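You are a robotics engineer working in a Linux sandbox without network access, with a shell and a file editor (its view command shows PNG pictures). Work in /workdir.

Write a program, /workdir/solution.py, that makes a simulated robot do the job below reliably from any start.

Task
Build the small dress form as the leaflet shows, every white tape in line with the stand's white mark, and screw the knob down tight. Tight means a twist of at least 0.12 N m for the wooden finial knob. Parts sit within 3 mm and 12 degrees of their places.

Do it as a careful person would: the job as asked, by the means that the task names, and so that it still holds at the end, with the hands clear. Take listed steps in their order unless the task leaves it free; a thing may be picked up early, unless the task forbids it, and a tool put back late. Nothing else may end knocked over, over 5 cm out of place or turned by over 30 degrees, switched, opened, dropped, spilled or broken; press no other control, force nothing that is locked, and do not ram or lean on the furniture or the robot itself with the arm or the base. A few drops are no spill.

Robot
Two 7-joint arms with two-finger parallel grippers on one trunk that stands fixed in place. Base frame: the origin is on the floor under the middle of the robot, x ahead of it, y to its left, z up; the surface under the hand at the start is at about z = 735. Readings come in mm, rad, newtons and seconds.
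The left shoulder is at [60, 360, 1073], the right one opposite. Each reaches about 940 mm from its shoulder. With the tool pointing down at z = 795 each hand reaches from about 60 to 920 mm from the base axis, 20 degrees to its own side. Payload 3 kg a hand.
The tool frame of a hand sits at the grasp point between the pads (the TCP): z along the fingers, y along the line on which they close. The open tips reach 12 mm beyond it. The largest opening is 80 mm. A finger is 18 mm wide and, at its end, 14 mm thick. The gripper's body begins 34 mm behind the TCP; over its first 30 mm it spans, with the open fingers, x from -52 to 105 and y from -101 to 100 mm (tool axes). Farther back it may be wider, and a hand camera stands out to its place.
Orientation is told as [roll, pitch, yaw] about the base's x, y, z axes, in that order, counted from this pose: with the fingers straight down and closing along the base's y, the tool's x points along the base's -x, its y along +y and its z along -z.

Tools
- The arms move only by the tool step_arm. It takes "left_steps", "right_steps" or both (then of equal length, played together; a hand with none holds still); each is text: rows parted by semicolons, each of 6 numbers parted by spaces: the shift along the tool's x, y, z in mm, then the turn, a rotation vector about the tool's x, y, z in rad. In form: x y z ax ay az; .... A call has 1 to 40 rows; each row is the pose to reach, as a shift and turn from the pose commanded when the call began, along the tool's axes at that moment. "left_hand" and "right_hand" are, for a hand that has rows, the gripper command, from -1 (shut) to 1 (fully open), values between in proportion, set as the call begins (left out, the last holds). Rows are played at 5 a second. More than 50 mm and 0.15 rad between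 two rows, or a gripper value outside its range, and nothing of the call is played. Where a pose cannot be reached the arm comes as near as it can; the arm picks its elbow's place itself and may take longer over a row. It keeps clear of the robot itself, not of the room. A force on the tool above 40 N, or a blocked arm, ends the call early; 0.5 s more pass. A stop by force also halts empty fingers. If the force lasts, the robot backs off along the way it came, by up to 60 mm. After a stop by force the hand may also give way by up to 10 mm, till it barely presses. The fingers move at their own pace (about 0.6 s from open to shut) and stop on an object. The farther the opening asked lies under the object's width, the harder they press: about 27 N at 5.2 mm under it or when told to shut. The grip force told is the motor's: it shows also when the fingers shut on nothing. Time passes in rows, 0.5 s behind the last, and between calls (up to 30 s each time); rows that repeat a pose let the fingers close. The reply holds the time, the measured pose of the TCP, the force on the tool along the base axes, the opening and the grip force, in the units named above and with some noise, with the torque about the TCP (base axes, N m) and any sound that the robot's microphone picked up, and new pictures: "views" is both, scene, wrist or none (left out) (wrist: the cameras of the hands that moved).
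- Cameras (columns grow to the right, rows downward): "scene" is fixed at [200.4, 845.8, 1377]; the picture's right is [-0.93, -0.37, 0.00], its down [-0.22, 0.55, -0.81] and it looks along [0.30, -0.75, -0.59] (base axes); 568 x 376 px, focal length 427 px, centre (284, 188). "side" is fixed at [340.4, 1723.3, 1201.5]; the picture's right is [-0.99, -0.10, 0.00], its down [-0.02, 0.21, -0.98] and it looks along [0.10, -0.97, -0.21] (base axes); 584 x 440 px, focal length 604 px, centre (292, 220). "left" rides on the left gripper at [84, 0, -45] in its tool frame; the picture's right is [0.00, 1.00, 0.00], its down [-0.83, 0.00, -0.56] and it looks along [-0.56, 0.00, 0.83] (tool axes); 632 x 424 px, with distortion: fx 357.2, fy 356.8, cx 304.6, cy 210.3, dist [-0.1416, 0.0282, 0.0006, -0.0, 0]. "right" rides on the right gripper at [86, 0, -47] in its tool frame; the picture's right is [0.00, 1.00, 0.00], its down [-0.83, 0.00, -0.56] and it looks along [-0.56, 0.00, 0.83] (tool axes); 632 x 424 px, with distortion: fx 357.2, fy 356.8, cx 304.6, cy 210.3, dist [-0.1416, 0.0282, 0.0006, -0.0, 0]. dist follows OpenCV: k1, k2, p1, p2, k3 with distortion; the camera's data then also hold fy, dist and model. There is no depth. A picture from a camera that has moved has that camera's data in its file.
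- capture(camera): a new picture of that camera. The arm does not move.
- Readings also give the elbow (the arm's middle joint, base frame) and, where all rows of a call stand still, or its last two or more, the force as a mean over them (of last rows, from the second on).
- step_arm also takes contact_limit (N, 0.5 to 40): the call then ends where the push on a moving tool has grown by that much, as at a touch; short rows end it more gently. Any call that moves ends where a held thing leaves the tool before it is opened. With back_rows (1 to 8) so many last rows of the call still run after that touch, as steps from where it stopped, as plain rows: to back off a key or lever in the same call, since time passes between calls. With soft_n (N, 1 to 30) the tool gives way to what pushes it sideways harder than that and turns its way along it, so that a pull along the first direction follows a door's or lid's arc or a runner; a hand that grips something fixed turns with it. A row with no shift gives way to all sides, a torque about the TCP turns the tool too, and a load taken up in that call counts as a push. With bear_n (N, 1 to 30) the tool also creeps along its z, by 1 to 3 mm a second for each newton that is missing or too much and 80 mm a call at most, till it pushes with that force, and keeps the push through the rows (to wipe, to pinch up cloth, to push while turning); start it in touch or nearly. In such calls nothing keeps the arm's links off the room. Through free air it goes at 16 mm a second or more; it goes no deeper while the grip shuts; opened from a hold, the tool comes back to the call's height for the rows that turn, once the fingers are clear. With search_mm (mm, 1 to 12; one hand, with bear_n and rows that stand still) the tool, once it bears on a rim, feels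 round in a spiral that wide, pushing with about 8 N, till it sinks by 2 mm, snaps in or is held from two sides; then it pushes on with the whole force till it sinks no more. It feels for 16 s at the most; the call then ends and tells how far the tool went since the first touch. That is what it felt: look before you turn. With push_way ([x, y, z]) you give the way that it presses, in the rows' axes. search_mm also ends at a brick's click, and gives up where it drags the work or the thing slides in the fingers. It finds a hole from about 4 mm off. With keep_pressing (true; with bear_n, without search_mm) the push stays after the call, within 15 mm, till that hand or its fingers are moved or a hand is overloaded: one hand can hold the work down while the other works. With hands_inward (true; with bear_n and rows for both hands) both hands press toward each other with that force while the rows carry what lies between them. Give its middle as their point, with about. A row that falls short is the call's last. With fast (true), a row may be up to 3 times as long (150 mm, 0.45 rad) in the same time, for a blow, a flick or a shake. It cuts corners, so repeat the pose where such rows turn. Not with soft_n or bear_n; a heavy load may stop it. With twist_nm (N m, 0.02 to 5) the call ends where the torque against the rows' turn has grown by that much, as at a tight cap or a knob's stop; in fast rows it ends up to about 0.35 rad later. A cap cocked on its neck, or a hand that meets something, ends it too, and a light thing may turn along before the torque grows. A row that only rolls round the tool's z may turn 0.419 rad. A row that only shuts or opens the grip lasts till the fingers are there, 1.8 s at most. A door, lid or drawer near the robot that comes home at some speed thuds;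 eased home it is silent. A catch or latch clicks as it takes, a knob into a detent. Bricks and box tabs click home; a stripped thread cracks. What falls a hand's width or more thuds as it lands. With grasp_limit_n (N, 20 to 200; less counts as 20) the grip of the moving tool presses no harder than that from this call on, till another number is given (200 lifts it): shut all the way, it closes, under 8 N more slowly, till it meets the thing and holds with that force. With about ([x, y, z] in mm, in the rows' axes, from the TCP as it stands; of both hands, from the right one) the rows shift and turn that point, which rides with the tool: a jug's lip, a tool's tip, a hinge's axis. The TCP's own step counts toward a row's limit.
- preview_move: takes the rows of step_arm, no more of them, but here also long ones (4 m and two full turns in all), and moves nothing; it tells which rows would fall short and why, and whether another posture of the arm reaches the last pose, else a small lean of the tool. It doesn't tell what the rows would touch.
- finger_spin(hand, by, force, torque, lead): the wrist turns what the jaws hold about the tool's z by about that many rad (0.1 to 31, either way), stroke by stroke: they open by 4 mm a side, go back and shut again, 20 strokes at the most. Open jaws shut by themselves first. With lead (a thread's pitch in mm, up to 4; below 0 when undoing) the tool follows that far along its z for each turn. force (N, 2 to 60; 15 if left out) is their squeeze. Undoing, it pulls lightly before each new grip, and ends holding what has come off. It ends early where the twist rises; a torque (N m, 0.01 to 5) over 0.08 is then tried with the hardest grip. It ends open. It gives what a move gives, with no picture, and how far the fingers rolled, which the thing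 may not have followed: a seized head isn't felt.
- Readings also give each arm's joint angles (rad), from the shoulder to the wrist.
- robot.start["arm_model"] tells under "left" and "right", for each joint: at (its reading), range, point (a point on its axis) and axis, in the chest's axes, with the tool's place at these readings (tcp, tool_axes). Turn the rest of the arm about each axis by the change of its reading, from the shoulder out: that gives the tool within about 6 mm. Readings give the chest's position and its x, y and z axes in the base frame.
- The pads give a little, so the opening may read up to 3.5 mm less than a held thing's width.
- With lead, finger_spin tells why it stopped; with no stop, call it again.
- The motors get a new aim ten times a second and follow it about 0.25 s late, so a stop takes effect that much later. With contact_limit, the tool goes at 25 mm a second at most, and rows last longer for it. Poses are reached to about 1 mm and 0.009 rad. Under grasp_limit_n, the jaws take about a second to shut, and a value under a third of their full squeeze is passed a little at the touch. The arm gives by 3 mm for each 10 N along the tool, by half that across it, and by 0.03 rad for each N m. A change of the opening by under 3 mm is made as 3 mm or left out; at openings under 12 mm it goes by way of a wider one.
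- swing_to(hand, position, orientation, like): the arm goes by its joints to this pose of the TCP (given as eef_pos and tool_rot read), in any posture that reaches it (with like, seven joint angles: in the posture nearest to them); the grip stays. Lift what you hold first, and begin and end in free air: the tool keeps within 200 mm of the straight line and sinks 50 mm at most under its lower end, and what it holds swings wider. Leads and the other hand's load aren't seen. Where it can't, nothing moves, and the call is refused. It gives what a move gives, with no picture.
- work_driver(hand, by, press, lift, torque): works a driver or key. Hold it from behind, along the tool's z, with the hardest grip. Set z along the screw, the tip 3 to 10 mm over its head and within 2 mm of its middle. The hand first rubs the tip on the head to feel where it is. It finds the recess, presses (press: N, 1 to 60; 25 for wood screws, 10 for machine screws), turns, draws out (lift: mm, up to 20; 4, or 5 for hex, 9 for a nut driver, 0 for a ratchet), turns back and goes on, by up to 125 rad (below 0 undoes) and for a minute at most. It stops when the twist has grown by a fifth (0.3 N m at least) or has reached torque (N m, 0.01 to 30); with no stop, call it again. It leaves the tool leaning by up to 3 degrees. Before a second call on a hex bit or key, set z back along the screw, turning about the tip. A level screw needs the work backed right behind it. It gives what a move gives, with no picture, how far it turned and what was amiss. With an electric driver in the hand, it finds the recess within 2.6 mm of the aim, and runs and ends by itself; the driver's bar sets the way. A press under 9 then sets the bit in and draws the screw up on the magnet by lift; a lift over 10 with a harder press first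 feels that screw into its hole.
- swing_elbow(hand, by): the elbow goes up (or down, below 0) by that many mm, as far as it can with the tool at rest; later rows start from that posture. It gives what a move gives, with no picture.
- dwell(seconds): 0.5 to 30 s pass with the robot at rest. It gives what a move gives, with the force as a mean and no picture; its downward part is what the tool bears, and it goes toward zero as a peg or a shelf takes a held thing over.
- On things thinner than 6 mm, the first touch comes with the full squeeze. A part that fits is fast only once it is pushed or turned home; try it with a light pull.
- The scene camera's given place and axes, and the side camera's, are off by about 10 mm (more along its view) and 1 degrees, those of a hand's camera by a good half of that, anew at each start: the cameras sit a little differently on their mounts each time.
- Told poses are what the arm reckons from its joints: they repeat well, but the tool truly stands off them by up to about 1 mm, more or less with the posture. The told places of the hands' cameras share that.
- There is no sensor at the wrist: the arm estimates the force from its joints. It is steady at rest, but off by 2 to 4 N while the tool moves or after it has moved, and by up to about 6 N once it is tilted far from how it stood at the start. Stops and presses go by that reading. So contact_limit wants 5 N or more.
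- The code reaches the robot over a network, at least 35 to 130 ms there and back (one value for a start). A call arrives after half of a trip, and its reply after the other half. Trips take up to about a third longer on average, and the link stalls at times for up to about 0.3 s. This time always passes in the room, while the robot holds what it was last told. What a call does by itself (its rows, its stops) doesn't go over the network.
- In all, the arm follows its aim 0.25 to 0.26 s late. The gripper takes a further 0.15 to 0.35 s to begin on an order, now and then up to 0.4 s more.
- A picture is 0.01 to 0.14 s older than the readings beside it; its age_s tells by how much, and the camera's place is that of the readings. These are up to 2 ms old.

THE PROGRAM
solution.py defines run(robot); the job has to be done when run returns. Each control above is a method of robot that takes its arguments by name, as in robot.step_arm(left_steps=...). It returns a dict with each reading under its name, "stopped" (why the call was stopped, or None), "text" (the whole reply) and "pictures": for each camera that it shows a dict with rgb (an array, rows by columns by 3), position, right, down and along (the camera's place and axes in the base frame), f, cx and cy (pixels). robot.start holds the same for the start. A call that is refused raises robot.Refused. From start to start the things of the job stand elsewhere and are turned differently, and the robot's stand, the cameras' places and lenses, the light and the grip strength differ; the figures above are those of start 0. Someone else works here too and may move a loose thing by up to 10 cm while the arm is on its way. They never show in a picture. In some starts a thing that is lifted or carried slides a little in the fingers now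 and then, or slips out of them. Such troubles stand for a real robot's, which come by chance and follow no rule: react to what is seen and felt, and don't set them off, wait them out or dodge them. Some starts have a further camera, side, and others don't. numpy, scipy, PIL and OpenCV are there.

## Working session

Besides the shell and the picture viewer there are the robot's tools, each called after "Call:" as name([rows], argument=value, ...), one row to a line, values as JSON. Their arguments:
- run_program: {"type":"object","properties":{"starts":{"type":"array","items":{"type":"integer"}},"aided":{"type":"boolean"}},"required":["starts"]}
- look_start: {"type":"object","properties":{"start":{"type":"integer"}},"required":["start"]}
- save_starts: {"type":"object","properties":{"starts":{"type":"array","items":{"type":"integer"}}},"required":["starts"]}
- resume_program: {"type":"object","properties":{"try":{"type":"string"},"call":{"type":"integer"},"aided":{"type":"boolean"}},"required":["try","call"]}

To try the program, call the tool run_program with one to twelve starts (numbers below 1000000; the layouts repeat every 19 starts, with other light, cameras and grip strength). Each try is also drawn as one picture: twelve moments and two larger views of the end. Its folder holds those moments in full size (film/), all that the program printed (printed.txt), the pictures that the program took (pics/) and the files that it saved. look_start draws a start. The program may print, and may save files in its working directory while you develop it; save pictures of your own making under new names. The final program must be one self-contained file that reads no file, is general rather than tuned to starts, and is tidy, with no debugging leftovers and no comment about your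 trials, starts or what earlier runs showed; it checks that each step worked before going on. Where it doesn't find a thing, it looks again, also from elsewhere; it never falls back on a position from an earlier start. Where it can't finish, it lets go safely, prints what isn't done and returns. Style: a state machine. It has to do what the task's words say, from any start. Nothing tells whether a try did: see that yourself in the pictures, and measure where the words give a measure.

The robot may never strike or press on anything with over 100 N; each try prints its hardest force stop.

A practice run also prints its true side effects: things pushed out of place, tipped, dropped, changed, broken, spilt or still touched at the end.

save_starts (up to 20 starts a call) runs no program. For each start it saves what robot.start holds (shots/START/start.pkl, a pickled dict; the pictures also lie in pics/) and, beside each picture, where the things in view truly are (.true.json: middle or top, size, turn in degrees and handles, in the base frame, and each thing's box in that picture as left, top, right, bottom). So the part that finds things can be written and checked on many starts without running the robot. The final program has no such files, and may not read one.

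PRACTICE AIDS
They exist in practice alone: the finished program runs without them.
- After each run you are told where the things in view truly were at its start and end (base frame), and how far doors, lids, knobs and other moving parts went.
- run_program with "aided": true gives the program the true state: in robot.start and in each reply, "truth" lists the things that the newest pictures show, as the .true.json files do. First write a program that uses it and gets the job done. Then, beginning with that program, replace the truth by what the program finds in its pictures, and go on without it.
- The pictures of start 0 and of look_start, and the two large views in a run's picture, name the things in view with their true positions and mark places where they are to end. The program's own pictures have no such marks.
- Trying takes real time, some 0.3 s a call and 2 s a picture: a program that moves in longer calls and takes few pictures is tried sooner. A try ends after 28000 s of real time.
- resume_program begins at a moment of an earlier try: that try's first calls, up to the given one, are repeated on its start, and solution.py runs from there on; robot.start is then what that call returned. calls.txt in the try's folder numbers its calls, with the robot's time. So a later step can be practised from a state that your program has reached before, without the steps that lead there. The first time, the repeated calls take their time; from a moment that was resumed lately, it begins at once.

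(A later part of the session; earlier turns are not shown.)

```bash
cd /workdir && cat src/20_vision.py src/30_find.py
```

```text
# ---------------------------------------------------------------- pictures

class View:
    """One picture of a hand camera, with what is needed to measure in it."""

    def __init__(self, picture, camera):
        self.camera, self.rgb = camera, picture["rgb"]
        self.told = frame(picture["position"], np.c_[picture["right"], picture["down"], picture["along"]])
        self.focal = np.array([picture["f"], picture.get("fy", picture["f"])])
        self.centre = np.array([picture["cx"], picture["cy"]])
        self.dist = np.array(picture.get("dist", [0.0] * 5), float)
        self.hidden = np.zeros(self.rgb.shape[:2], np.uint8)
        self.layers = None

    @property
    def pose(self):
        return self.told @ self.camera.correction

    def bare(self, origin=np.eye(4)):
        """The same picture with nothing hidden, measuring in the frame of origin."""
        view = copy.copy(self)
        view.told, view.hidden = inverse(origin) @ self.told, np.zeros_like(self.hidden)
        return view

    def local(self, points):
        pose = self.pose
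        return (points - pose[:3, 3]) @ pose[:3, :3]

    def pixels(self, local):
        xy = local[..., :2] / np.maximum(local[..., 2:], 1.0)
        r2 = np.minimum((xy ** 2).sum(-1, keepdims=True), 2.5)
        k1, k2, p1, p2, k3 = self.dist
        skew = np.array([p2, p1])
        bent = xy * (1 + r2 * (k1 + r2 * (k2 + r2 * k3)) + 2 * (xy @ skew)[..., None]) + r2 * skew
        return bent * self.focal + self.centre

    def project(self, points):
        return self.pixels(self.local(np.asarray(points, float)))

    def rays(self, pixels):
        matrix = np.array([[self.focal[0], 0, self.centre[0]], [0, self.focal[1], self.centre[1]], [0, 0, 1]])
        xy = cv2.undistortPoints(np.array(pixels, float).reshape(-1, 1, 2), matrix, self.dist)[:, 0]
        return np.c_[xy, np.ones(len(xy))] @ self.pose[:3, :3].T

    def on_level(self, pixels, z):
        """Where the pixels' rays meet the level z; rays that point upward end far away."""
        rays, eye = self.rays(pixels), self.pose[:3, 3]
        return eye + rays * ((z - eye[2]) / np.minimum(rays[:, 2], -0.02))[:, None]

    def scale(self, point):
        """Pixels per mm at a point."""
        return self.focal[0] / max(self.local(np.asarray(point, float))[2], 30.0)

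    def hide(self, points, margin=3):
        """Marks the pixels behind a convex body as not to be measured."""
        hull = cv2.convexHull(np.clip(self.project(points), -2000, 2000).astype(np.int32))
        cv2.fillConvexPoly(self.hidden, hull, 1)
        cv2.polylines(self.hidden, [hull], True, 1, 2 * margin)

    def shows(self, pixels, border=3):
        rows, columns = self.hidden.shape
        inside = np.all((pixels >= border) & (pixels < np.array([columns, rows]) - border), -1)
        u, v = np.clip(pixels, 0, [columns - 1, rows - 1]).astype(int).T
        return inside & (self.hidden[v, u] == 0)

    def sample(self, pixels):
        """Lab colour and balanced RGB at an array of pixels."""
        if self.layers is None:
            rgb = cv2.GaussianBlur(self.rgb.astype(np.float32), (0, 0), 0.6) * self.camera.balance
            self.layers = cv2.cvtColor(np.clip(rgb / 255, 0, 1), cv2.COLOR_RGB2Lab), rgb
        if pixels is None:
            return self.layers
        where = np.atleast_3d(pixels).astype(np.float32) if pixels.ndim == 3 else pixels[None].astype(np.float32)
        found = [cv2.remap(layer, where, None, cv2.INTER_LINEAR, borderMode=cv2.BORDER_REPLICATE)
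                 for layer in self.layers]
        return found if pixels.ndim == 3 else [layer[0] for layer in found]


class Camera:
    """What is learnt about a hand camera: its colour balance and how it really sits on its mount."""

    def __init__(self):
        self.correction, self.calibrated = np.eye(4), False
        self.balance = np.ones(3, np.float32)

    def balance_on(self, views):
        """The board is the coolest grey of any size in the pictures."""
        small = [cv2.resize(view.rgb[:300], None, fx=1 / 8, fy=1 / 8, interpolation=cv2.INTER_AREA) for view in views]
        rgb = np.concatenate([image.reshape(-1, 3) for image in small]).astype(float)
        rgb = rgb[(rgb.min(1) > 30) & (rgb.max(1) < 240)]
        tint = np.log(rgb / rgb[:, 1:2])
        warmth = tint[:, 0] - tint[:, 2]
        low, high = np.percentile(warmth, [5, 25])
        self.balance = np.exp(-np.median(tint[(warmth >= low) & (warmth <= high)], 0)).astype(np.float32)
        for view in views:
            view.layers = None


def ramp(value, low, high):
    return np.clip((value - low) / (high - low), 0, 1)


def hue_and_saturation(rgb):
    hsv = cv2.cvtColor(np.atleast_3d(rgb) if rgb.ndim == 3 else rgb[None], cv2.COLOR_RGB2HSV).reshape(rgb.shape)
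    return hsv[..., 0], hsv[..., 1] * hsv[..., 2] / (hsv[..., 2] + 8)


def likeness(rgb, colour):
    """How much colours look like a part's, from 0 to 1. A colour of None is black."""
    hue, saturation = hue_and_saturation(rgb)
    if colour is None:
        return ramp(saturation, 0.45, 0.3)
    wanted, width, palest, richest = colour
    return (ramp(np.abs((hue - wanted + 180) % 360 - 180), 1.6 * width, width)
            * ramp(saturation, 0.6 * palest, 1.2 * palest) * ramp(saturation, richest + 0.08, richest))


# ---------------------------------------------------------------- fitting shapes to pictures

Match = namedtuple("Match", "thing view reach points normals pixels weights kinds")
FREE = np.array([30, 30, 10, 0.35, 0.35, 1.0])
FLAT = np.array([30, 30, 0.2, 0.002, 0.002, 1.0])
MOUNT = np.array([10, 10, 12, 0.015, 0.015, 0.015])
SQUASH_SPREAD = 0.008
FINEST_REACH = 0.7
STEPS = np.arange(-20, 21)
SLOPE = np.array([(STEPS - at) * np.exp(-0.5 * ((STEPS - at) / 1.8) ** 2) for at in STEPS[5:-5]]) / 3.24
INSIDE = np.array([(STEPS < at - 1) & (STEPS >= at - 5) for at in STEPS[5:-5]]) / 4.0
OUTSIDE = INSIDE[::-1, ::-1]


class Thing:
    """A shape at a pose that is known to within a spread; pictures tell nothing of a round thing's yaw.

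    A soft thing in the fingers is squashed along an axis of its own.
    """

    def __init__(self, shape, pose, spread=FREE):
        self.shape, self.pose = shape, pose
        self.expected, self.spread = pose, spread if shape.tape is not None else np.r_[spread[:5], 0.002]
        self.squash, self.expected_squash, self.squash_axis = 0.0, 0.0, None
        self.ignored = []
        self.support, self.matches = 0.0, []

    def stretch(self, points):
        """How far each point moves when the thing is squashed flat."""
        if self.squash_axis is None:
            return np.zeros_like(points)
        return -np.outer((points - self.shape.middle) @ self.squash_axis, self.squash_axis)

    def place(self, points):
        return apply(self.pose, points + self.squash * self.stretch(points))

    @property
    def middle(self):
        return apply(self.pose, self.shape.middle)

    @property
    def hull(self):
        return self.place(self.shape.points)

    def match(self, view, reach):
        """Looks for the shape's edges in the view, up to reach pixels across where they should be."""
        eye = apply(inverse(self.pose), view.pose[:3, 3])
        edges = self.shape.edges(eye, lambda points: view.project(self.place(points)))
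        points, ways = np.concatenate([edge.points for edge in edges]), np.concatenate([edge.ways for edge in edges])
        owners = np.repeat(np.arange(len(edges)), [len(edge.points) for edge in edges])
        kinds = np.array([edge.kind for edge in edges])[owners]
        pixels = view.project(self.place(points))
        along = view.project(self.place(points + 0.02 * ways / norm(ways)[:, None])) - pixels
        normals = along[:, ::-1] * [-1, 1] / (norm(along)[:, None] + 1e-9)
        keep = view.shows(pixels) & ~np.isin(kinds, self.ignored)
        if keep.sum() < 8:
            return None
        points, owners, kinds, pixels, normals = points[keep], owners[keep], kinds[keep], pixels[keep], normals[keep]
        step = max(0.5, reach / 14)
        lab, rgb = view.sample(pixels[:, None] + step * STEPS[:, None] * normals[:, None])
        rise = SLOPE @ lab
        strength = norm(rise * [0.7, 1, 1])
        like = np.concatenate([likeness(rgb[owners == owner], edges[owner].colour) for owner in np.unique(owners)])
        inside, outside = like @ INSIDE.T, like @ OUTSIDE.T
        kind = kinds[:, None]
        strength = np.select([kind == OUTLINE, kind == CREASE, kind == DARK],
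                             [strength * (0.2 + inside) * (1.3 - outside) / 1.56, strength * inside,
                              np.maximum(rise[..., 0], 0) * (0.2 + outside)], np.maximum(-rise[..., 0], 0))
        peaks = (strength[:, 1:-1] >= strength[:, :-2]) & (strength[:, 1:-1] > strength[:, 2:])
        nearness = np.exp(-0.5 * (step * STEPS[6:-6] / reach) ** 2)
        score = np.sqrt(strength[:, 1:-1]) * peaks * nearness
        best, rows = score.argmax(1) + 1, np.arange(len(score))
        pure = np.where(kind >= DARK, np.abs(rise[..., 0]), norm(rise * [0.7, 1, 1]))
        before, peak, after = (pure[rows, best + i] for i in (-1, 0, 1))
        fine = np.clip(0.5 * (after - before) / np.maximum(2 * peak - before - after, 1e-3), -1, 1)
        found = pixels + (step * (STEPS[5:-5][best] + fine))[:, None] * normals
        weights = ramp(strength[rows, best], 0.6, 5.0) * (score.max(1) > 0) * view.shows(found)
        if reach > 4:
            weights *= kinds != CREASE
        return Match(self, view, reach, points, normals, found, weights, kinds)


def misses(match):
    """How far, in pixels, each of the model's edge points is from the edge found for it."""
    return np.einsum("ij,ij->i", match.view.project(match.thing.place(match.points)) - match.pixels, match.normals)


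def adjust(matches, things, cameras, tolerance):
    """One robust Gauss-Newton step on the things' poses and squash and on the cameras' mounts."""
    first = {id(item): 7 * i for i, item in enumerate([*things, *cameras])}
    hessian, slope = np.zeros((7 * len(first),) * 2), np.zeros(7 * len(first))
    for item in [*things, *cameras]:
        if isinstance(item, Camera):
            drift, spread = np.r_[offset(item.correction, np.eye(4)), 0], MOUNT
        else:
            drift, spread = np.r_[offset(item.pose, item.expected), item.squash - item.expected_squash], item.spread
        own, stiffness = first[id(item)] + np.arange(7), np.r_[spread, SQUASH_SPREAD] ** -2.0
        hessian[own, own] += stiffness
        slope[own] += stiffness * drift
    for match in matches:
        thing, view, miss = match.thing, match.view, misses(match)
        world = thing.place(match.points)
        local = view.local(world)
        here = view.pixels(local)
        pull = np.stack([((view.pixels(local + 0.01 * axis) - here) * match.normals).sum(1) / 0.01
                         for axis in np.eye(3)], 1)
        push = pull @ view.pose[:3, :3].T
        blocks = [push, np.cross(world - thing.pose[:3, 3], push),
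                  (push * (thing.stretch(match.points) @ thing.pose[:3, :3].T)).sum(1)]
        own = first[id(thing)] + np.arange(7)
        if id(view.camera) in first:
            axes = view.camera.correction[:3, :3].T
            blocks += [-pull @ axes, -np.cross(local, pull) @ axes]
            own = np.r_[own, first[id(view.camera)] + np.arange(6)]
        jacobian = np.column_stack(blocks)
        weights = match.weights / (1 + (miss / tolerance) ** 2) ** 2 / (2 * tolerance) ** 2
        hessian[np.ix_(own, own)] += jacobian.T @ (jacobian * weights[:, None])
        slope[own] += jacobian.T @ (weights * miss)
    step = -np.linalg.solve(hessian, slope)
    for item in [*things, *cameras]:
        own = step[first[id(item)]:][:7]
        if isinstance(item, Camera):
            item.correction = nudged(item.correction, own)
        else:
            item.pose, item.squash = nudged(item.pose, own), np.clip(item.squash + own[6], 0, 0.45)


def fit(sightings, reach, cameras=()):
    """Fits things to the views that show them, from up to reach mm off; sightings are (thing, view) pairs.

    Each thing's support becomes the share of its edge points that lie on an edge in the pictures.
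    """
    things = list({id(thing): thing for thing, _ in sightings}.values())
    scales = np.array([view.scale(thing.middle) for thing, view in sightings])
    finest = np.clip(FINEST_REACH * scales, 2.0, 4.0)
    levels = int(np.ceil(np.log(max(1.0, *(reach * scales / finest))) / np.log(1.6)))
    for level in [0, *range(levels + 1), levels]:
        spans = np.maximum(reach * scales / 1.6 ** level, finest)
        matches = [match for (thing, view), span in zip(sightings, spans) if (match := thing.match(view, span))]
        for _ in range(3):
            adjust(matches, things, cameras, 0.45 * np.median(spans))
    for thing in things:
        thing.matches = [match for match in matches if match.thing is thing]
        scores = [(np.sqrt(match.weights) * ramp(np.abs(misses(match)) / match.reach, 0.9, 0.45))[match.kinds != CREASE]
                  for match in thing.matches]
        thing.support = np.concatenate(scores).mean() if sum(map(len, scores)) >= 12 else 0.0


# ---------------------------------------------------------------- finding things

CELL, LEVEL = 2.5, BOARD_Z + 15
GRID_X, GRID_Y = np.arange(180, 950, CELL), np.arange(-900, 900, CELL)
GRID = np.stack(np.meshgrid(GRID_X, GRID_Y, indexing="ij"), -1)


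def from_above(view, z):
    """The view's colours laid out on the level z over GRID, and where it shows that level."""
    points = np.dstack([GRID, np.full(GRID.shape[:2], z)])
    local = view.local(points)
    pixels = view.pixels(local)
    seen = view.shows(pixels.reshape(-1, 2), 1).reshape(GRID.shape[:2])
    seen &= (norm(local[..., :2]) < 1.4 * local[..., 2]) & (norm(local) < 2.0 * (view.pose[2, 3] - z))
    return view.sample(pixels)[1], seen


def band_mean(values, seen, inner, outer):
    """Mean of the seen cells between two radii round each cell, and the share of them that is seen."""
    reach = int(outer / CELL)
    radius = CELL * np.hypot(*np.mgrid[-reach:reach + 1, -reach:reach + 1])
    kernel = ((radius >= inner) & (radius <= outer)).astype(np.float32)
    share = cv2.filter2D(seen.astype(np.float32), -1, kernel / kernel.sum())
    return cv2.filter2D((values * seen).astype(np.float32), -1, kernel / kernel.sum()) / (share + 1e-3), share


def guesses(view, level, shape, allowed, most=3):
    """Rough poses of blobs that have the shape's colour and size, the likeliest first."""
    rgb, seen = level
    length, width = shape.size[:2]
    if shape.colour is None:
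        grey = rgb.max(-1)
        like = ramp(grey / np.median(grey[seen & allowed]), 0.8, 0.5) * likeness(rgb, None)
    else:
        like = likeness(rgb, shape.colour)
    body, share = band_mean(like, seen, 0.3 * width * (shape.colour is None), 0.45 * width)
    score = body - band_mean(like, seen, 0.5 * length + 8, 0.5 * length + 18)[0]
    if shape is NECK:
        wall = band_mean(rgb[..., 1], seen, 8, 12)[0]
        hole = ramp(band_mean(rgb[..., 1], seen, 0, 4)[0] / (wall + 1), 0.9, 0.4)
        score = 0.5 * score + hole * band_mean(like, seen, 8, 12)[0]
    score = cv2.GaussianBlur(score * (share > 0.7) * allowed, (0, 0), 0.12 * width / CELL)
    for _ in range(most):
        peak = np.unravel_index(score.argmax(), score.shape)
        if score[peak] < 0.22:
            return
        near = norm(GRID - GRID[peak]) < 0.5 * length + 12
        score[near] = 0
        centre, yaw = GRID[peak], 0.0
        if shape.taped:
            mass = (like * seen)[near] + 1e-6
            centre = np.average(GRID[near], 0, mass)
            axis = np.linalg.eigh(np.cov(GRID[near].T, aweights=mass))[1][:, 1]
            yaw = np.arctan2(axis[1], axis[0])
        middle = view.on_level(view.project([*centre, LEVEL]), BOARD_Z + 0.6 * shape.height)[0]
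        yield upright([*middle[:2], BOARD_Z], yaw)


def tape_contrast(thing, view):
    """How much whiter it is where the tape should be than beside it."""
    spots = thing.shape.tape + np.array([[x, y, 0] for x in (0, -8, 8) for y in (-1.5, 0, 1.5)])
    pixels = view.project(thing.place(spots))
    if not view.shows(pixels).all():
        return 0.0
    white = view.sample(pixels)[1].min(1).reshape(3, 3).mean(1)
    return float(1 - white[1:].max() / (white[0] + 1))


def turned(thing, yaw):
    """The thing turned about its middle."""
    centre = frame(thing.shape.middle)
    return Thing(thing.shape, thing.pose @ centre @ upright((0, 0, 0), yaw) @ inverse(centre), thing.spread)


def best_taped(options, views):
    """Of several poses of a thing, the one that puts its tape on white."""
    return max(options, key=lambda option: sum(tape_contrast(option, view) for view in views))


def locate(shape, pose, views, reach, spread=FLAT):
    """Fits the shape to the views from a rough pose."""
    thing = Thing(shape, pose, spread)
    fit([(thing, view) for view in views], reach)
    if shape.tape is not None:
        thing = best_taped([turned(thing, yaw * DEGREE) for yaw in range(0, 360, 180 if shape.taped else 3)], views)
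        fit([(thing, view) for view in views], 4)
    return thing


def in_sight(view, point):
    return view.shows(view.project([point]), 8)[0] and norm(view.local(point)) < 2.0 * (view.pose[2, 3] - point[2])


def find_board(views):
    """Pose of the middle of the grey board, with its length along y."""
    grey, count = np.zeros((2, *GRID.shape[:2]), np.float32)
    for view in views:
        rgb, seen = from_above(view, BOARD_Z)
        rgb = cv2.blur(rgb, (3, 3)) + 1
        grey += seen * ramp(np.abs(np.log(rgb[..., 0] / rgb[..., 2]) - 0.01), 0.11, 0.04) * (rgb[..., 1] > 40)
        count += seen
    grey /= np.maximum(count, 1)
    best = None
    for yaw in np.arange(-12, 13, 1.0) * DEGREE:
        steps = CELL * np.arange(-110, 111), CELL * np.arange(-205, 206)
        local = np.abs(np.stack(np.meshgrid(*steps, indexing="ij"), -1) @ turn(yaw * UP)[:2, :2])
        outside = (local - BOARD_SIZE / 2).max(-1)
        kernel = np.where(outside < 0, np.where(outside > -25, 1.0, 0.2), -1.0 * (outside < 25))
        score = cv2.filter2D(grey, -1, kernel.astype(np.float32), borderType=cv2.BORDER_CONSTANT)
        peak = np.unravel_index(score.argmax(), score.shape)
        if best is None or score[peak] > best[0]:
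            best = score[peak], upright([*GRID[peak], BOARD_Z], yaw)
    return best[1]


def beyond(board, xy):
    """How far points are outside the board's edge; negative on the board."""
    return (np.abs((np.asarray(xy) - board[:2, 3]) @ board[:2, :2]) - BOARD_SIZE / 2).max(-1)


def find_leaflet(views, board, things):
    """Points on the leaflet, which leans back from the front of the print that is seen behind the board."""
    local = (GRID - board[:2, 3]) @ board[:2, :2]
    behind = (local[..., 0] > BOARD_SIZE[0] / 2 + 12) & (np.abs(local[..., 1]) < BOARD_SIZE[1] / 2 + 40)
    for thing in things:
        behind &= norm(GRID - thing.middle[:2]) > thing.shape.size[0] / 2 + 25
    ink = np.zeros(GRID.shape[:2], bool)
    for view in views:
        rgb, seen = from_above(view, TABLE_Z)
        image = np.clip(rgb, 0, 255).astype(np.uint8)
        darker = (1 - (image + 1.0) / (cv2.medianBlur(image, 21) + 1.0)).max(-1) > 0.25
        ink |= darker & behind & (cv2.erode(seen.astype(np.uint8), np.ones((5, 5), np.uint8)) > 0)
    count, labels = cv2.connectedComponents(cv2.dilate(ink.astype(np.uint8), np.ones((17, 17), np.uint8)))
    sizes = np.bincount(labels[ink], minlength=count)
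    if sizes.max() < 150:
        return np.empty((0, 3))
    cells = np.argwhere(ink & (labels == sizes.argmax()))[:, ::-1].astype(np.int32)
    sheet = cv2.fillConvexPoly(np.zeros(ink.shape, np.uint8), cv2.convexHull(cells), 1)
    sheet = cv2.dilate(sheet, np.ones((7, 13), np.uint8))
    front = [(GRID_X[sheet[:, j].argmax()], GRID_Y[j]) for j in np.flatnonzero(sheet.any(0))[::5]]
    return np.array([[x + 0.45 * rise, y, TABLE_Z + rise] for x, y in front for rise in range(0, 281, 14)])


def colour_share(thing, view):
    """How much of the thing's top, or of its side if the top glares, has its colour."""
    skin = thing.shape.skin[[-1, len(thing.shape.skin) // 2], ::3] * [0.75, 0.75, 1]
    return likeness(view.sample(view.project(thing.place(skin)))[1], thing.shape.colour).mean(1).max()


def merit(thing, views):
    """How well a fitted thing agrees with the views, from 0 to 1."""
    return thing.support * min(1.0, 0.3 + np.mean([colour_share(thing, view) for view in views]))


def sightings_in(views, shapes, allowed):
    """Every likely place of each shape in each view, as (view, thing) pairs."""
    found = []
    for view in views:
        level = from_above(view, LEVEL)
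        found += [(view, locate(shape, pose, [view], 10))
                  for shape in shapes for pose in guesses(view, level, shape, allowed)]
    return [(view, thing) for view, thing in found if merit(thing, [view]) > 0.4]


def agree(sightings):
    """For each shape the sightings of the place that the views speak for most; no two share a place."""
    groups = []
    for view, thing in sightings:
        group = [(other_view, other) for other_view, other in sightings
                 if other.shape is thing.shape and apart(other.pose, thing.pose) < 30]
        views = {seen_in for seen_in, _ in sightings if in_sight(seen_in, thing.middle)} | {view}
        total = sum(merit(other, [other_view]) ** 3 for other_view, other in group)
        groups.append((total / (len(views) + 0.5), merit(thing, [view]), thing, group))
    chosen = {}
    for _, _, thing, group in sorted(groups, key=lambda entry: entry[:2], reverse=True):
        if thing.shape not in chosen and all(apart(thing.pose, other.pose) > 22 for other, _ in chosen.values()):
            chosen[thing.shape] = thing, group
    return chosen


def lies_flat(pose):
    return tilt_of(pose) < 4 * DEGREE and abs(pose[2, 3] - BOARD_Z) < 2.5


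def resolve(chosen, cameras=()):
    """Fits each thing to the views of the camera that saw it most, together with the mounts of these cameras."""
    things, matches, pairs = [], [], []
    for best, group in chosen.values():
        if best.shape.tape is not None:
            best = best_taped([other for _, other in group], [view for view, _ in group])
            group = [(view, other) for view, other in group
                     if abs(wrap(yaw_of(other.pose) - yaw_of(best.pose))) < 15 * DEGREE]
        thing = Thing(best.shape, best.pose, FLAT)
        things.append(thing)
        camera = Counter(view.camera for view, _ in group).most_common(1)[0][0]
        for view, other in group:
            if view.camera is camera:
                matches += [match._replace(thing=thing, points=apply(spin_between(other, best), match.points))
                            for match in other.matches]
                pairs.append((thing, view))
    if not things:
        return {}
    for tolerance in (20, 12, 7, 4, 2, 1, 1):
        adjust(matches, things, cameras, tolerance)
    for thing in things:
        if thing.shape in ORDER[:-1]:
            flat, free = Thing(thing.shape, thing.pose, FLAT), Thing(thing.shape, thing.pose)
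            for trial in (flat, free):
                fit([(trial, view) for other, view in pairs if other is thing], 4)
            if not lies_flat(free.pose) and free.support > max(0.5, flat.support + 0.05):
                thing.pose, thing.spread = free.pose, free.spread
    fit(pairs, 2, cameras)
    return {thing.shape: thing for thing in things}


def spin_between(thing, other):
    """The turn about its axis that tells two fits of a round thing apart; none for a thing with a front."""
    return upright((0, 0, 0), (thing.shape.tape is None) * (yaw_of(thing.pose) - yaw_of(other.pose)))


def find_bare_stand(views, allowed):
    shape = Stand()
    stand = resolve(agree(sightings_in(views, [shape], allowed))).get(shape)
    return stand and locate(shape, stand.pose, [view for view in views if in_sight(view, stand.middle)], 3)


def find_loaded_stand(views, allowed, shape, last_pose):
    """The stand under its parts, which may hide the mark; it is tried at several angles in each likely place."""
    places, best = [last_pose], None
    for view in views:
        places += [pose for pose in guesses(view, from_above(view, LEVEL), shape, allowed, 1)
                   if all(apart(pose, other) > 8 for other in places)]
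    for spin, place in itertools.product((0, 30, -30, 60, -60), places):
        stand = Thing(shape, upright(place[:3, 3], yaw_of(last_pose) + spin * DEGREE), FLAT)
        pairs = [(stand, view) for view in views if in_sight(view, stand.middle)]
        if pairs:
            fit(pairs, 12)
            best = stand if stand.support > (best.support if best else 0.55) else best
        if best and best.support > 0.72:
            break
    return best


def refit(thing, view, reach):
    """The loose thing as a close view shows it, flat on the board unless it clearly isn't."""
    free = Thing(thing.shape, thing.pose, FLAT if thing.shape is KNOB else FREE)
    fit([(free, view)], reach)
    flat = Thing(thing.shape, upright([*free.pose[:2, 3], BOARD_Z], yaw_of(free.pose)), FLAT)
    fit([(flat, view)], 3)
    return flat if lies_flat(free.pose) or flat.support > free.support - 0.12 else free


STEADY = np.array([1.0, 0.6, 0.7, 0.04, 0.025, 0.03])
SLIDING = np.array([8, 0.6, 8, 0.04, 0.3, 0.03])
SLIDES = [(0, 0, 0), (0, 8, 0), (9, 0, 0), (-9, 0, 0), (0, 0, 0.35), (0, 0, -0.35), (0, 6, 0.7), (0, 6, -0.7)]


def fit_in_hand(shape, pose, view, width, spread, ignored=()):
    """Fits the held thing in the tool's frame, centred between the pads and squashed to their width."""
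    thing = Thing(shape, shifted(pose, [0, -apply(pose, shape.middle)[1], 0]), spread)
    thing.ignored = ignored
    if shape is KNOB:
        for body in finger_bodies(width):
            view.hide(body, 4)
    if shape.soft:
        thing.squash = thing.expected_squash = max(0.0, 1 - (width + 1.4) / np.ptp(thing.hull[:, 1]))
        thing.squash_axis = thing.pose[1, :3]
    fit([(thing, view)], 3 if spread is STEADY else 6)
    return thing


def find_in_hand(shape, expected, view, width):
    """The held thing in the tool's frame; it may have slid along the pads or turned between them."""
    best = fit_in_hand(shape, expected, view, width, STEADY)
    for along, down, pitch in SLIDES:
        if best.support < 0.75:
            guess = frame((along, 0, down), turn([0, pitch, 0])) @ expected
            thing = fit_in_hand(shape, guess, view, width, SLIDING)
            best = thing if thing.support > best.support + 0.08 else best
    return best
```

```bash
cd /workdir && cat src/40_arm.py src/50_plan.py
```

```text
# ---------------------------------------------------------------- arms

TRAVEL_Z, PARK_Z = 1090.0, 1280.0
ROW_SHIFT, ROW_TURN, ROWS_A_CALL = 45.0, 0.135, 22
CAMERA_PLACE = np.array([85.0, 0.0, -47.0])
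WRIST_INWARD = np.array([1.57, 1.57, 0.75])
REACHED = np.array([2, 2, 2, 0.02, 0.02, 0.02])
GENTLE_GRIP_N, FULL_GRIP_N = 20, 200


class Setback(Exception):
    """A step didn't go as it should."""


def way(start, goal, pace=ROW_SHIFT):
    """Poses a row apart on the straight way from start to goal."""
    step = offset(goal, start)
    count = int(max(norm(step[:3]) / pace, norm(step[3:]) / ROW_TURN)) + 1
    return [nudged(start, share * step) for share in np.arange(1, count + 1) / count]


def aloft(pose):
    """The pose, raised if need be to the height that clears the rod."""
    return at_height(pose, max(pose[2, 3], TRAVEL_Z))


def balls(points, radius):
    return np.c_[points, np.full(len(points), radius)]


class Chain:
    """The joints of an arm, to rehearse moves with."""

    def __init__(self, start, hand):
        model = start["arm_model"][hand]
        chest = frame(start["chest position"], np.array(start["chest axes"]).T)
        self.at, self.limits = np.array(model["at"]), np.array(model["range"])
        self.points, self.axes = apply(chest, model["point"]), np.array(model["axis"]) @ chest[:3, :3].T
        self.tool = chest @ frame(model["tcp"], np.array(model["tool_axes"]).T)
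        self.shoulder = self.points[0]

    def forward(self, joints):
        """A point on each joint's axis, the axes and the tool's pose."""
        moved, points, axes = np.eye(4), [], []
        for point, axis, angle in zip(self.points, self.axes, joints - self.at):
            points.append(apply(moved, point))
            axes.append(moved[:3, :3] @ axis)
            spin = turn(axis * angle)
            moved = moved @ frame(point - spin @ point, spin)
        return np.array(points), np.array(axes), moved @ self.tool

    def toward(self, joints, pose, free=np.ones(7)):
        """The joints after a row to this pose; like the robot's, they move as little as they can."""
        for _ in range(2):
            points, axes, tool = self.forward(joints)
            jacobian = np.c_[np.cross(axes, tool[:3, 3] - points) / 1000, axes].T * free
            miss = offset(pose, tool) * [1e-3, 1e-3, 1e-3, 1, 1, 1]
            joints = joints + jacobian.T @ np.linalg.solve(jacobian @ jacobian.T + 1e-5 * np.eye(6), miss)
            joints = np.clip(joints, *self.limits.T)
        return joints

    def posture(self, pose):
        """Joints that hold the tool at a pose, pointing down or level, with the elbow straight up."""
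        joints, middle = self.at * [0, 1, 0, 1, 0, 1, 1], self.limits[6].mean()
        level = pose[2, 2] > -0.2
        heading = pose[:3, 3] - 200 * level * pose[:3, 2] - self.shoulder
        joints[0] = np.arctan2(heading[1], heading[0]) * self.axes[0, 2]
        if level:
            inward = np.sign(np.cross(heading, pose[:3, 2]) @ self.axes[0])
            joints[4:] = WRIST_INWARD * [inward, 1, inward]
        else:
            twist = yaw_of(pose @ inverse(self.forward(joints)[2])) * self.axes[6, 2]
            joints[6] = np.clip(middle + wrap(joints[6] + twist - middle), *self.limits[6])
        for step in way(self.forward(joints)[2], pose, 80) + [pose]:
            joints = self.toward(joints, step, free=np.arange(7) != 2)
        return joints

    def journey(self, joints, start, goals):
        """The joints, each with the pose that they are meant to reach, on the way from start through the goals.

        Like Arm.travel, the way leads straight up and by a swing to over the first goal; then it goes straight.
        """
        for pose in way(start, aloft(start)):
            joints = self.toward(joints, pose)
            yield joints, pose
        start = aloft(goals[0])
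        swung = self.posture(start)
        yield swung, start
        for share in np.arange(0.1, 1, 0.1):
            yield joints + share * (swung - joints), None
        joints = swung
        for last, goal in zip([start, *goals], goals):
            for pose in way(last, goal):
                joints = self.toward(joints, pose)
                yield joints, pose

    def links(self, joints):
        """Balls (x, y, z, radius) round the elbow, the forearm and the wrist, and the tool's pose."""
        points, axes, tool = self.forward(joints)
        elbow, wrist = points[3], points[5]
        fork = wrist + 0.3 * (elbow - wrist)
        rods = [(elbow, fork, 6, 68), (*apply(tool, [[0, 0, -135], [0, 0, -235]]), 4, 58)]
        rods += [(point - 68 * axis, point + 68 * axis, 4, radius)
                 for point, axis, radius in ((elbow, axes[3], 65), (fork, axes[5], 55), (wrist, axes[5], 62))]
        return np.concatenate([balls(np.linspace(a, b, count), radius) for a, b, count, radius in rods]), tool

    def bulk(self, joints):
        """Balls round all that the other arm has to keep clear of, from the shoulder to the hand."""
        links, tool = self.links(joints)
        shoulder = self.shoulder + np.outer(np.arange(-120, 121, 60), self.forward(joints)[1][1])
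        return np.r_[balls(shoulder, 28), links, balls(apply(tool, box((0, 70), (-60, 0, 60), (-60,))), 60)]


def finger_bodies(width):
    """Corners of the pads and of the slanted fingers behind them, in the tool's frame."""
    for side in (1, -1):
        yield box((-9, 9), (side * width / 2, side * (width / 2 + 14)), (-8, 12))
        yield np.r_[box((-9, 9), (side * width / 2, side * (width / 2 + 14)), (-8,)),
                    box((-11, 11), (side * (width / 2 + 4), side * (width / 2 + 28)), (-36,))]


class Arm:
    """An arm with its gripper and its camera, and its latest readings."""

    def __init__(self, robot, hand):
        self.robot, self.hand, self.side = robot, hand, 1 if hand == "left" else -1
        self.chain, self.camera = Chain(robot.start, hand), Camera()
        self.read(robot.start)
        self.rest_y = self.side * 400

    def read(self, reply):
        """Takes the readings of a reply; tells why the call was stopped, if it was."""
        roll, pitch, yaw = reply[self.hand + "_tool_rot"]
        self.pose = tool_pose(reply[self.hand + "_eef_pos"], yaw, pitch, roll)
        self.joints, self.width = np.array(reply[self.hand + "_joint angles"]), reply[self.hand + "_width"]
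        self.force, self.torque = (np.array(reply[self.hand + name]) for name in ("_wrist_force", "_wrist_torque"))
        return reply["stopped"]

    def play(self, poses, opening=None, **options):
        """Plays a row to each pose; tells why the arm was stopped, if it was."""
        if opening is not None:
            options[self.hand + "_hand"] = float(np.clip(opening / 40 - 1, -1, 1))
        origin = self.pose
        for first in range(0, len(poses), ROWS_A_CALL):
            steps = [offset(inverse(origin) @ pose, np.eye(4)) for pose in poses[first:first + ROWS_A_CALL]]
            rows = "; ".join(" ".join(f"{value:.5f}" for value in step) for step in steps)
            stopped = self.read(self.robot.step_arm(**{self.hand + "_steps": rows}, **options))
            if stopped:
                return stopped
            origin = poses[first + len(steps) - 1]
        return None

    def check_arrival(self, goal, stopped):
        miss = offset(self.pose, goal)
        if stopped or norm(miss[:3]) > 12 or norm(miss[3:]) > 0.08:
            raise Setback(f"the {self.hand} arm didn't get where it should: {stopped or 'out of reach'}")

    def move(self, goal, pace=ROW_SHIFT, **options):
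        """Goes straight to a pose that is meant to be free."""
        self.check_arrival(goal, self.play(way(self.pose, goal, pace) + [goal], **options))

    def rise(self):
        """Goes straight up to the height that clears the rod; a stretched arm leans the tool to get there."""
        axis = np.cross(self.pose[:3, 3] - self.chain.shoulder, UP)
        for lean in (0.0, 0.2, 0.2):
            if self.pose[2, 3] < TRAVEL_Z - 3:
                goal = nudged(aloft(self.pose), np.r_[0, 0, 0, lean * axis / norm(axis)])
                if stopped := self.play(way(self.pose, goal) + [goal]):
                    raise Setback(stopped)
        self.check_arrival(aloft(self.pose), None)

    def travel(self, goal, **options):
        """Goes up, swings across in a good posture and comes down to a pose."""
        self.rise()
        above, joints = aloft(goal), self.chain.posture(aloft(goal))
        if np.abs(joints - self.joints).max() > 0.03:
            angles = Rotation.from_matrix(above[:3, :3] @ TOOL_DOWN).as_euler("xyz")
            reply = self.robot.swing_to(hand=self.hand, position=above[:3, 3].tolist(),
                                        orientation=angles.tolist(), like=joints.tolist())
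            self.check_arrival(above, self.read(reply))
            note('swing', np.abs(joints - self.joints).max(), offset(self.pose, above))  #dbg
        if goal[2, 3] < TRAVEL_Z or options:
            self.move(goal, **options)

    def feel(self, goal, limit, pace=4.0):
        """Goes slowly toward a pose; tells whether it touched something."""
        return bool(self.play(way(self.pose, goal, pace), contact_limit=limit))

    def roll(self, angle, **options):
        """Turns the tool about its own z in ten rows."""
        return self.play([self.pose @ upright((0, 0, 0), step) for step in np.arange(1, 11) / 10 * angle], **options)

    def set_fingers(self, opening, rows=3, **options):
        return self.play([self.pose] * rows, opening, **options)

    def shut(self, force=GENTLE_GRIP_N):
        return self.set_fingers(0, rows=8, grasp_limit_n=force)

    @property
    def rest(self):
        return tool_pose((450, self.rest_y, PARK_Z), -self.side * np.pi / 2)

    def park(self):
        self.travel(self.rest)

    def look(self):
        view = View(self.robot.capture(camera=self.hand)["pictures"][self.hand], self.camera)
        for body in finger_bodies(self.width):
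            view.hide(apply(self.pose, body), 4 if self.camera.calibrated else 25)
        return view

    def vantage(self, x, y, yaw, pitch, roll=0.0):
        """The tool's pose that puts the camera high over (x, y); the angles are mirrored for the right arm."""
        pose = tool_pose((x, y, 1207), self.side * yaw * DEGREE, pitch * DEGREE, self.side * roll * DEGREE)
        return pose @ frame(-CAMERA_PLACE)


# ---------------------------------------------------------------- planning

Plan = namedtuple("Plan", "arm shape grip opening direct")
Hold = namedtuple("Hold", "arm grip")
PALM = [box((-52, 40), (-101, 101), (-130, -34)), box((40, 105), (-28, 28), (-110, -34))]
GRIP_HEIGHT = {COLUMN: 31.0, KNOB: 19.0}
WALL_GAP = 175.0
OUTWARD_YAW = 80 * DEGREE
STRETCHED_ELBOW = 0.52
PITCH_RANGE = np.array([-17, 40]) * DEGREE
WAIST_Z = SEAT[SLICES[3]] + 10
STROKE = 150 * DEGREE


class Surroundings:
    """What an arm has to keep clear of: balls (x, y, z, radius), the table and the wall on the right."""

    def __init__(self, board, obstacles):
        self.board, self.obstacles = board, np.concatenate(obstacles)
        self.wall_y = board[1, 3] - BOARD_SIZE[1] / 2 - WALL_GAP

    def height(self, points):
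        """How far the lowest of the points is over the board or the table."""
        return (points[:, 2] - np.where(beyond(self.board, points[:, :2]) < 25, BOARD_Z, TABLE_Z)).min()

    def hand_room(self, pose, opening):
        """The least room round the hand, beyond what it needs."""
        near = self.obstacles[norm(self.obstacles[:, :3] - pose[:3, 3]) < 260 + self.obstacles[:, 3]]
        local, room = apply(inverse(pose), near[:, :3]), 50.0
        for bodies, needed in ((PALM, 4), (finger_bodies(opening), 1.5)):
            for body in bodies:
                gaps = np.maximum(body.min(0) - local, local - body.max(0)).max(1) - near[:, 3]
                room = gaps.min(initial=room + needed) - needed
        palm = apply(pose, np.concatenate(PALM))
        return min(room, 3 * (self.height(palm) - 3), palm[:, 1].min() - self.wall_y)

    def link_room(self, links):
        gaps = norm(links[:, None, :3] - self.obstacles[:, :3]) - self.obstacles[:, 3] - links[:, 3:]
        return min(gaps.min(), (links[:, 1] - links[:, 3]).min() - self.wall_y,
                   (links[:, 2] - links[:, 3]).min() - BOARD_Z)

    def rehearse(self, arm, trips, opening):
        """How awkward it is to make these trips, each a list of poses, in turn; infinite if it can't be done."""
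        chain, start, joints, room, slack = arm.chain, arm.pose, arm.joints, 50.0, 1.0
        for goals in trips:
            for joints, pose in chain.journey(joints, start, goals):
                links, tool = chain.links(joints)
                room = min(room, self.hand_room(tool, opening), self.link_room(links))
                slack = min(slack, np.abs(joints[:, None] - chain.limits).min(), 0.6 * (joints[3] - STRETCHED_ELBOW))
                if room < 0 or slack < 0.06 or (pose is not None and norm(offset(tool, pose) / REACHED) > 1):
                    return np.inf
            start = goals[-1]
        return crowding(room) + 3 * ramp(slack, 0.45, 0.0) ** 2


def crowding(room):
    return 3 * ramp(room, 25, 0) ** 2


def downhill(thing):
    """The thing with its x axis pointing down its slope, if it is round and so has no front."""
    if thing.shape.taped or tilt_of(thing.pose) < 2 * DEGREE:
        return thing
    spin = np.arctan2(-thing.pose[2, 1], -thing.pose[2, 0])
    return Thing(thing.shape, thing.pose @ upright((0, 0, 0), spin), thing.spread)


def grips(shape, direct):
    """Tool poses in the shape's frame that hold it, each with an opening and a cost.

    Direct ones let the part go onto the rod in the camera's sight; the others only serve to move it aside.
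    """
    spins = (0, 180) if shape.taped and direct else range(0, 360, 30)
    pitches = (0, 14, 28, 40, 54, -16) if not direct else (0,) if shape is KNOB else (0, 14)
    backs = (0,) if not shape.taped else (6,) if direct else (0, 12, -12)
    for spin, pitch, back, play in itertools.product(spins, pitches, backs, (12, 6)):
        grip = tool_pose((0, shape.middle[1], GRIP_HEIGHT.get(shape, 13.5)), spin * DEGREE)
        grip = grip @ frame((-back, 0, 0), turn([0, pitch * DEGREE, 0]))
        opening = np.ptp(apply(inverse(grip), shape.points)[:, 1]) + play
        if opening <= 80 and not (back and spin % 180):
            slant = shape.taped * (abs(np.sin(spin * DEGREE)) + 4 * (spin % 90 > 0))
            yield grip, opening, abs(pitch) / 14 + abs(back) / 4 + slant + (play < 12)


def clear_of_table(thing, grip, opening, surroundings):
    """The tool's pose for a grip, raised until the fingertips clear the table, and by how much."""
    pose = thing.pose @ grip
    tips = apply(pose, np.concatenate(list(finger_bodies(opening))))
    rise = max(0.0, 1.5 - surroundings.height(tips))
    return shifted(pose, rise * thing.pose[:3, 2] / max(thing.pose[2, 2], 0.5)), rise


def over_rod(arm, shape, grip, stand, gap):
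    """The tool's pose that holds a part upright and in line with the stand, its foot gap mm over the rod."""
    yaw = yaw_of(stand.pose) if shape.taped else -arm.side * OUTWARD_YAW - yaw_of(grip @ frame(axes=TOOL_DOWN))
    return upright([*stand.pose[:2, 3], TIP_Z + gap], yaw) @ grip


def plan_pick(thing, stand, surroundings, direct, failed):
    """The least awkward way to take a thing, and with direct to bring it over the rod; None if there is none."""
    options = []
    for arm, around in surroundings.items():
        stretch = ramp(norm(thing.pose[:2, 3] - arm.chain.shoulder[:2]), 450, 850)
        for grip, opening, cost in grips(thing.shape, direct):
            pose, rise = clear_of_table(thing, grip, opening, around)
            room = around.hand_room(pose, opening)
            tried = sum(arm is other and norm(offset(pose, earlier) / [20, 20, 20, 0.2, 0.2, 0.4]) < 1
                        for other, earlier in failed)
            if room > 0 and rise < 7:
                options.append((cost + stretch + rise / 2 + 4 * tried, crowding(room), pose,
                                Plan(arm, thing.shape, grip, opening, direct)))
    best, lowest = None, np.inf
    for cost, at_least, pose, plan in sorted(options, key=lambda option: option[0] + option[1]):
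        if cost + at_least >= lowest:
            break
        then = over_rod(plan.arm, thing.shape, plan.grip, stand, 20) if direct else plan.arm.rest
        cost += surroundings[plan.arm].rehearse(plan.arm, [[pose], [then]], plan.opening)
        if cost < lowest:
            best, lowest = plan, cost
    return best


def hand_corners(opening):
    return np.concatenate([*PALM, *finger_bodies(opening)])


def standing_grip(held, opening):
    """The tool's pose just over a spot for the held part, which is as nearly upright as the hand's bulk allows."""
    grip = inverse(held.pose)
    pitch = np.arcsin(grip[2, 0])
    grip = grip @ frame(axes=turn([0, np.clip(pitch, *PITCH_RANGE) - pitch, 0]))
    return shifted(grip, (5 - apply(grip, np.r_[held.hull, hand_corners(opening)])[:, 2].min()) * UP)


def plan_set_down(arm, held, surroundings, tries):
    """The tool's pose that holds the part just over a roomy spot of the board; None if there is none."""
    opening = min(arm.width + 25, 80)
    grip = standing_grip(held, opening)
    spots = apply(surroundings.board, box(range(-120, 121, 30), range(-380, 381, 20), (0,)))
    x, y, z, radius = surroundings.obstacles.T
    gaps = np.hypot(spots[:, :1] - x, spots[:, 1:2] - y) - radius - 80 * ((z > BOARD_Z + 70) & (z < TRAVEL_Z))
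    room = gaps[:, z < TRAVEL_Z].min(1)
    worth = np.minimum(room, 100) - np.abs(norm(spots[:, :2] - arm.chain.shoulder[:2]) - 520) / 5
    best, lowest = None, np.inf
    for index, yaw in itertools.product(np.argsort(-worth)[tries:60:4], (-80, -30, -130, 20)):
        if room[index] > 50 and lowest > 3:
            pose = upright(spots[index], arm.side * yaw * DEGREE - yaw_of(grip @ frame(axes=TOOL_DOWN))) @ grip
            cost = surroundings.rehearse(arm, [[pose]], opening)
            best, lowest = (pose, cost) if cost < lowest else (best, lowest)
    return best


def way_to_waist(pose, short=0):
    """The poses by which a hand comes to the form's waist: high up, beside the form, and round the waist."""
    beside = pose @ frame((0, 0, -90))
    return [at_height(beside, TRAVEL_Z + 50), beside, pose @ frame((0, 0, -short))]


def over_knob(arm, knob, yaw, rise):
    """The tool's pose rise mm over its grip on the knob, turned by yaw from the middle of a stroke."""
    return tool_pose(knob[:3, 3] + (GRIP_HEIGHT[KNOB] + rise) * UP, yaw - arm.side * OUTWARD_YAW)


def rehearse_hold(hold, stand, surroundings):
    """How awkward it is for one arm to take the form's waist and for the other to turn the knob meanwhile."""
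    holder, goals = hold.arm, way_to_waist(stand.pose @ hold.grip, 20)
    cost = surroundings[holder].rehearse(holder, [goals], 80)
    if cost == np.inf:
        return cost
    joints, _ = list(holder.chain.journey(holder.joints, holder.pose, goals))[-1]
    turner, around = next((arm, around) for arm, around in surroundings.items() if arm is not holder)
    around = Surroundings(around.board, [around.obstacles, holder.chain.links(joints)[0]])
    knob = stand.pose @ frame(SEAT[KNOB] * UP)
    return cost + around.rehearse(turner, [[over_knob(turner, knob, yaw, 25) for yaw in (-STROKE / 2, STROKE / 2)]], 80)


def plan_hold(stand, surroundings, failed):
    """The least awkward way to hold the form by its waist from the side; None if there is none.

    The pads are best put on its flanks: on its front and back they may shove the thin slice askew.
    """
    options = []
    for arm, spin, skew in itertools.product(surroundings, range(0, 360, 90), (0, 12, -12)):
        on_flanks = spin % 180 > 0
        grip = tool_pose((0, 0, WAIST_Z), (spin + skew) * DEGREE, 89 * DEGREE) @ frame((0, 0, -4 if on_flanks else -14))
        pose = stand.pose @ grip
        tried = sum(arm is other and norm(offset(pose, earlier)[3:]) < 0.1 for other, earlier in failed)
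        options.append((1 + arm.side * pose[1, 2] + 6 * (not on_flanks) + abs(skew) / 5 + 4 * tried, Hold(arm, grip)))
    best, lowest = None, np.inf
    for cost, hold in sorted(options, key=lambda option: option[0]):
        if cost < lowest:
            cost += rehearse_hold(hold, stand, surroundings)
            best, lowest = (hold, cost) if cost < lowest else (best, lowest)
    return best
```

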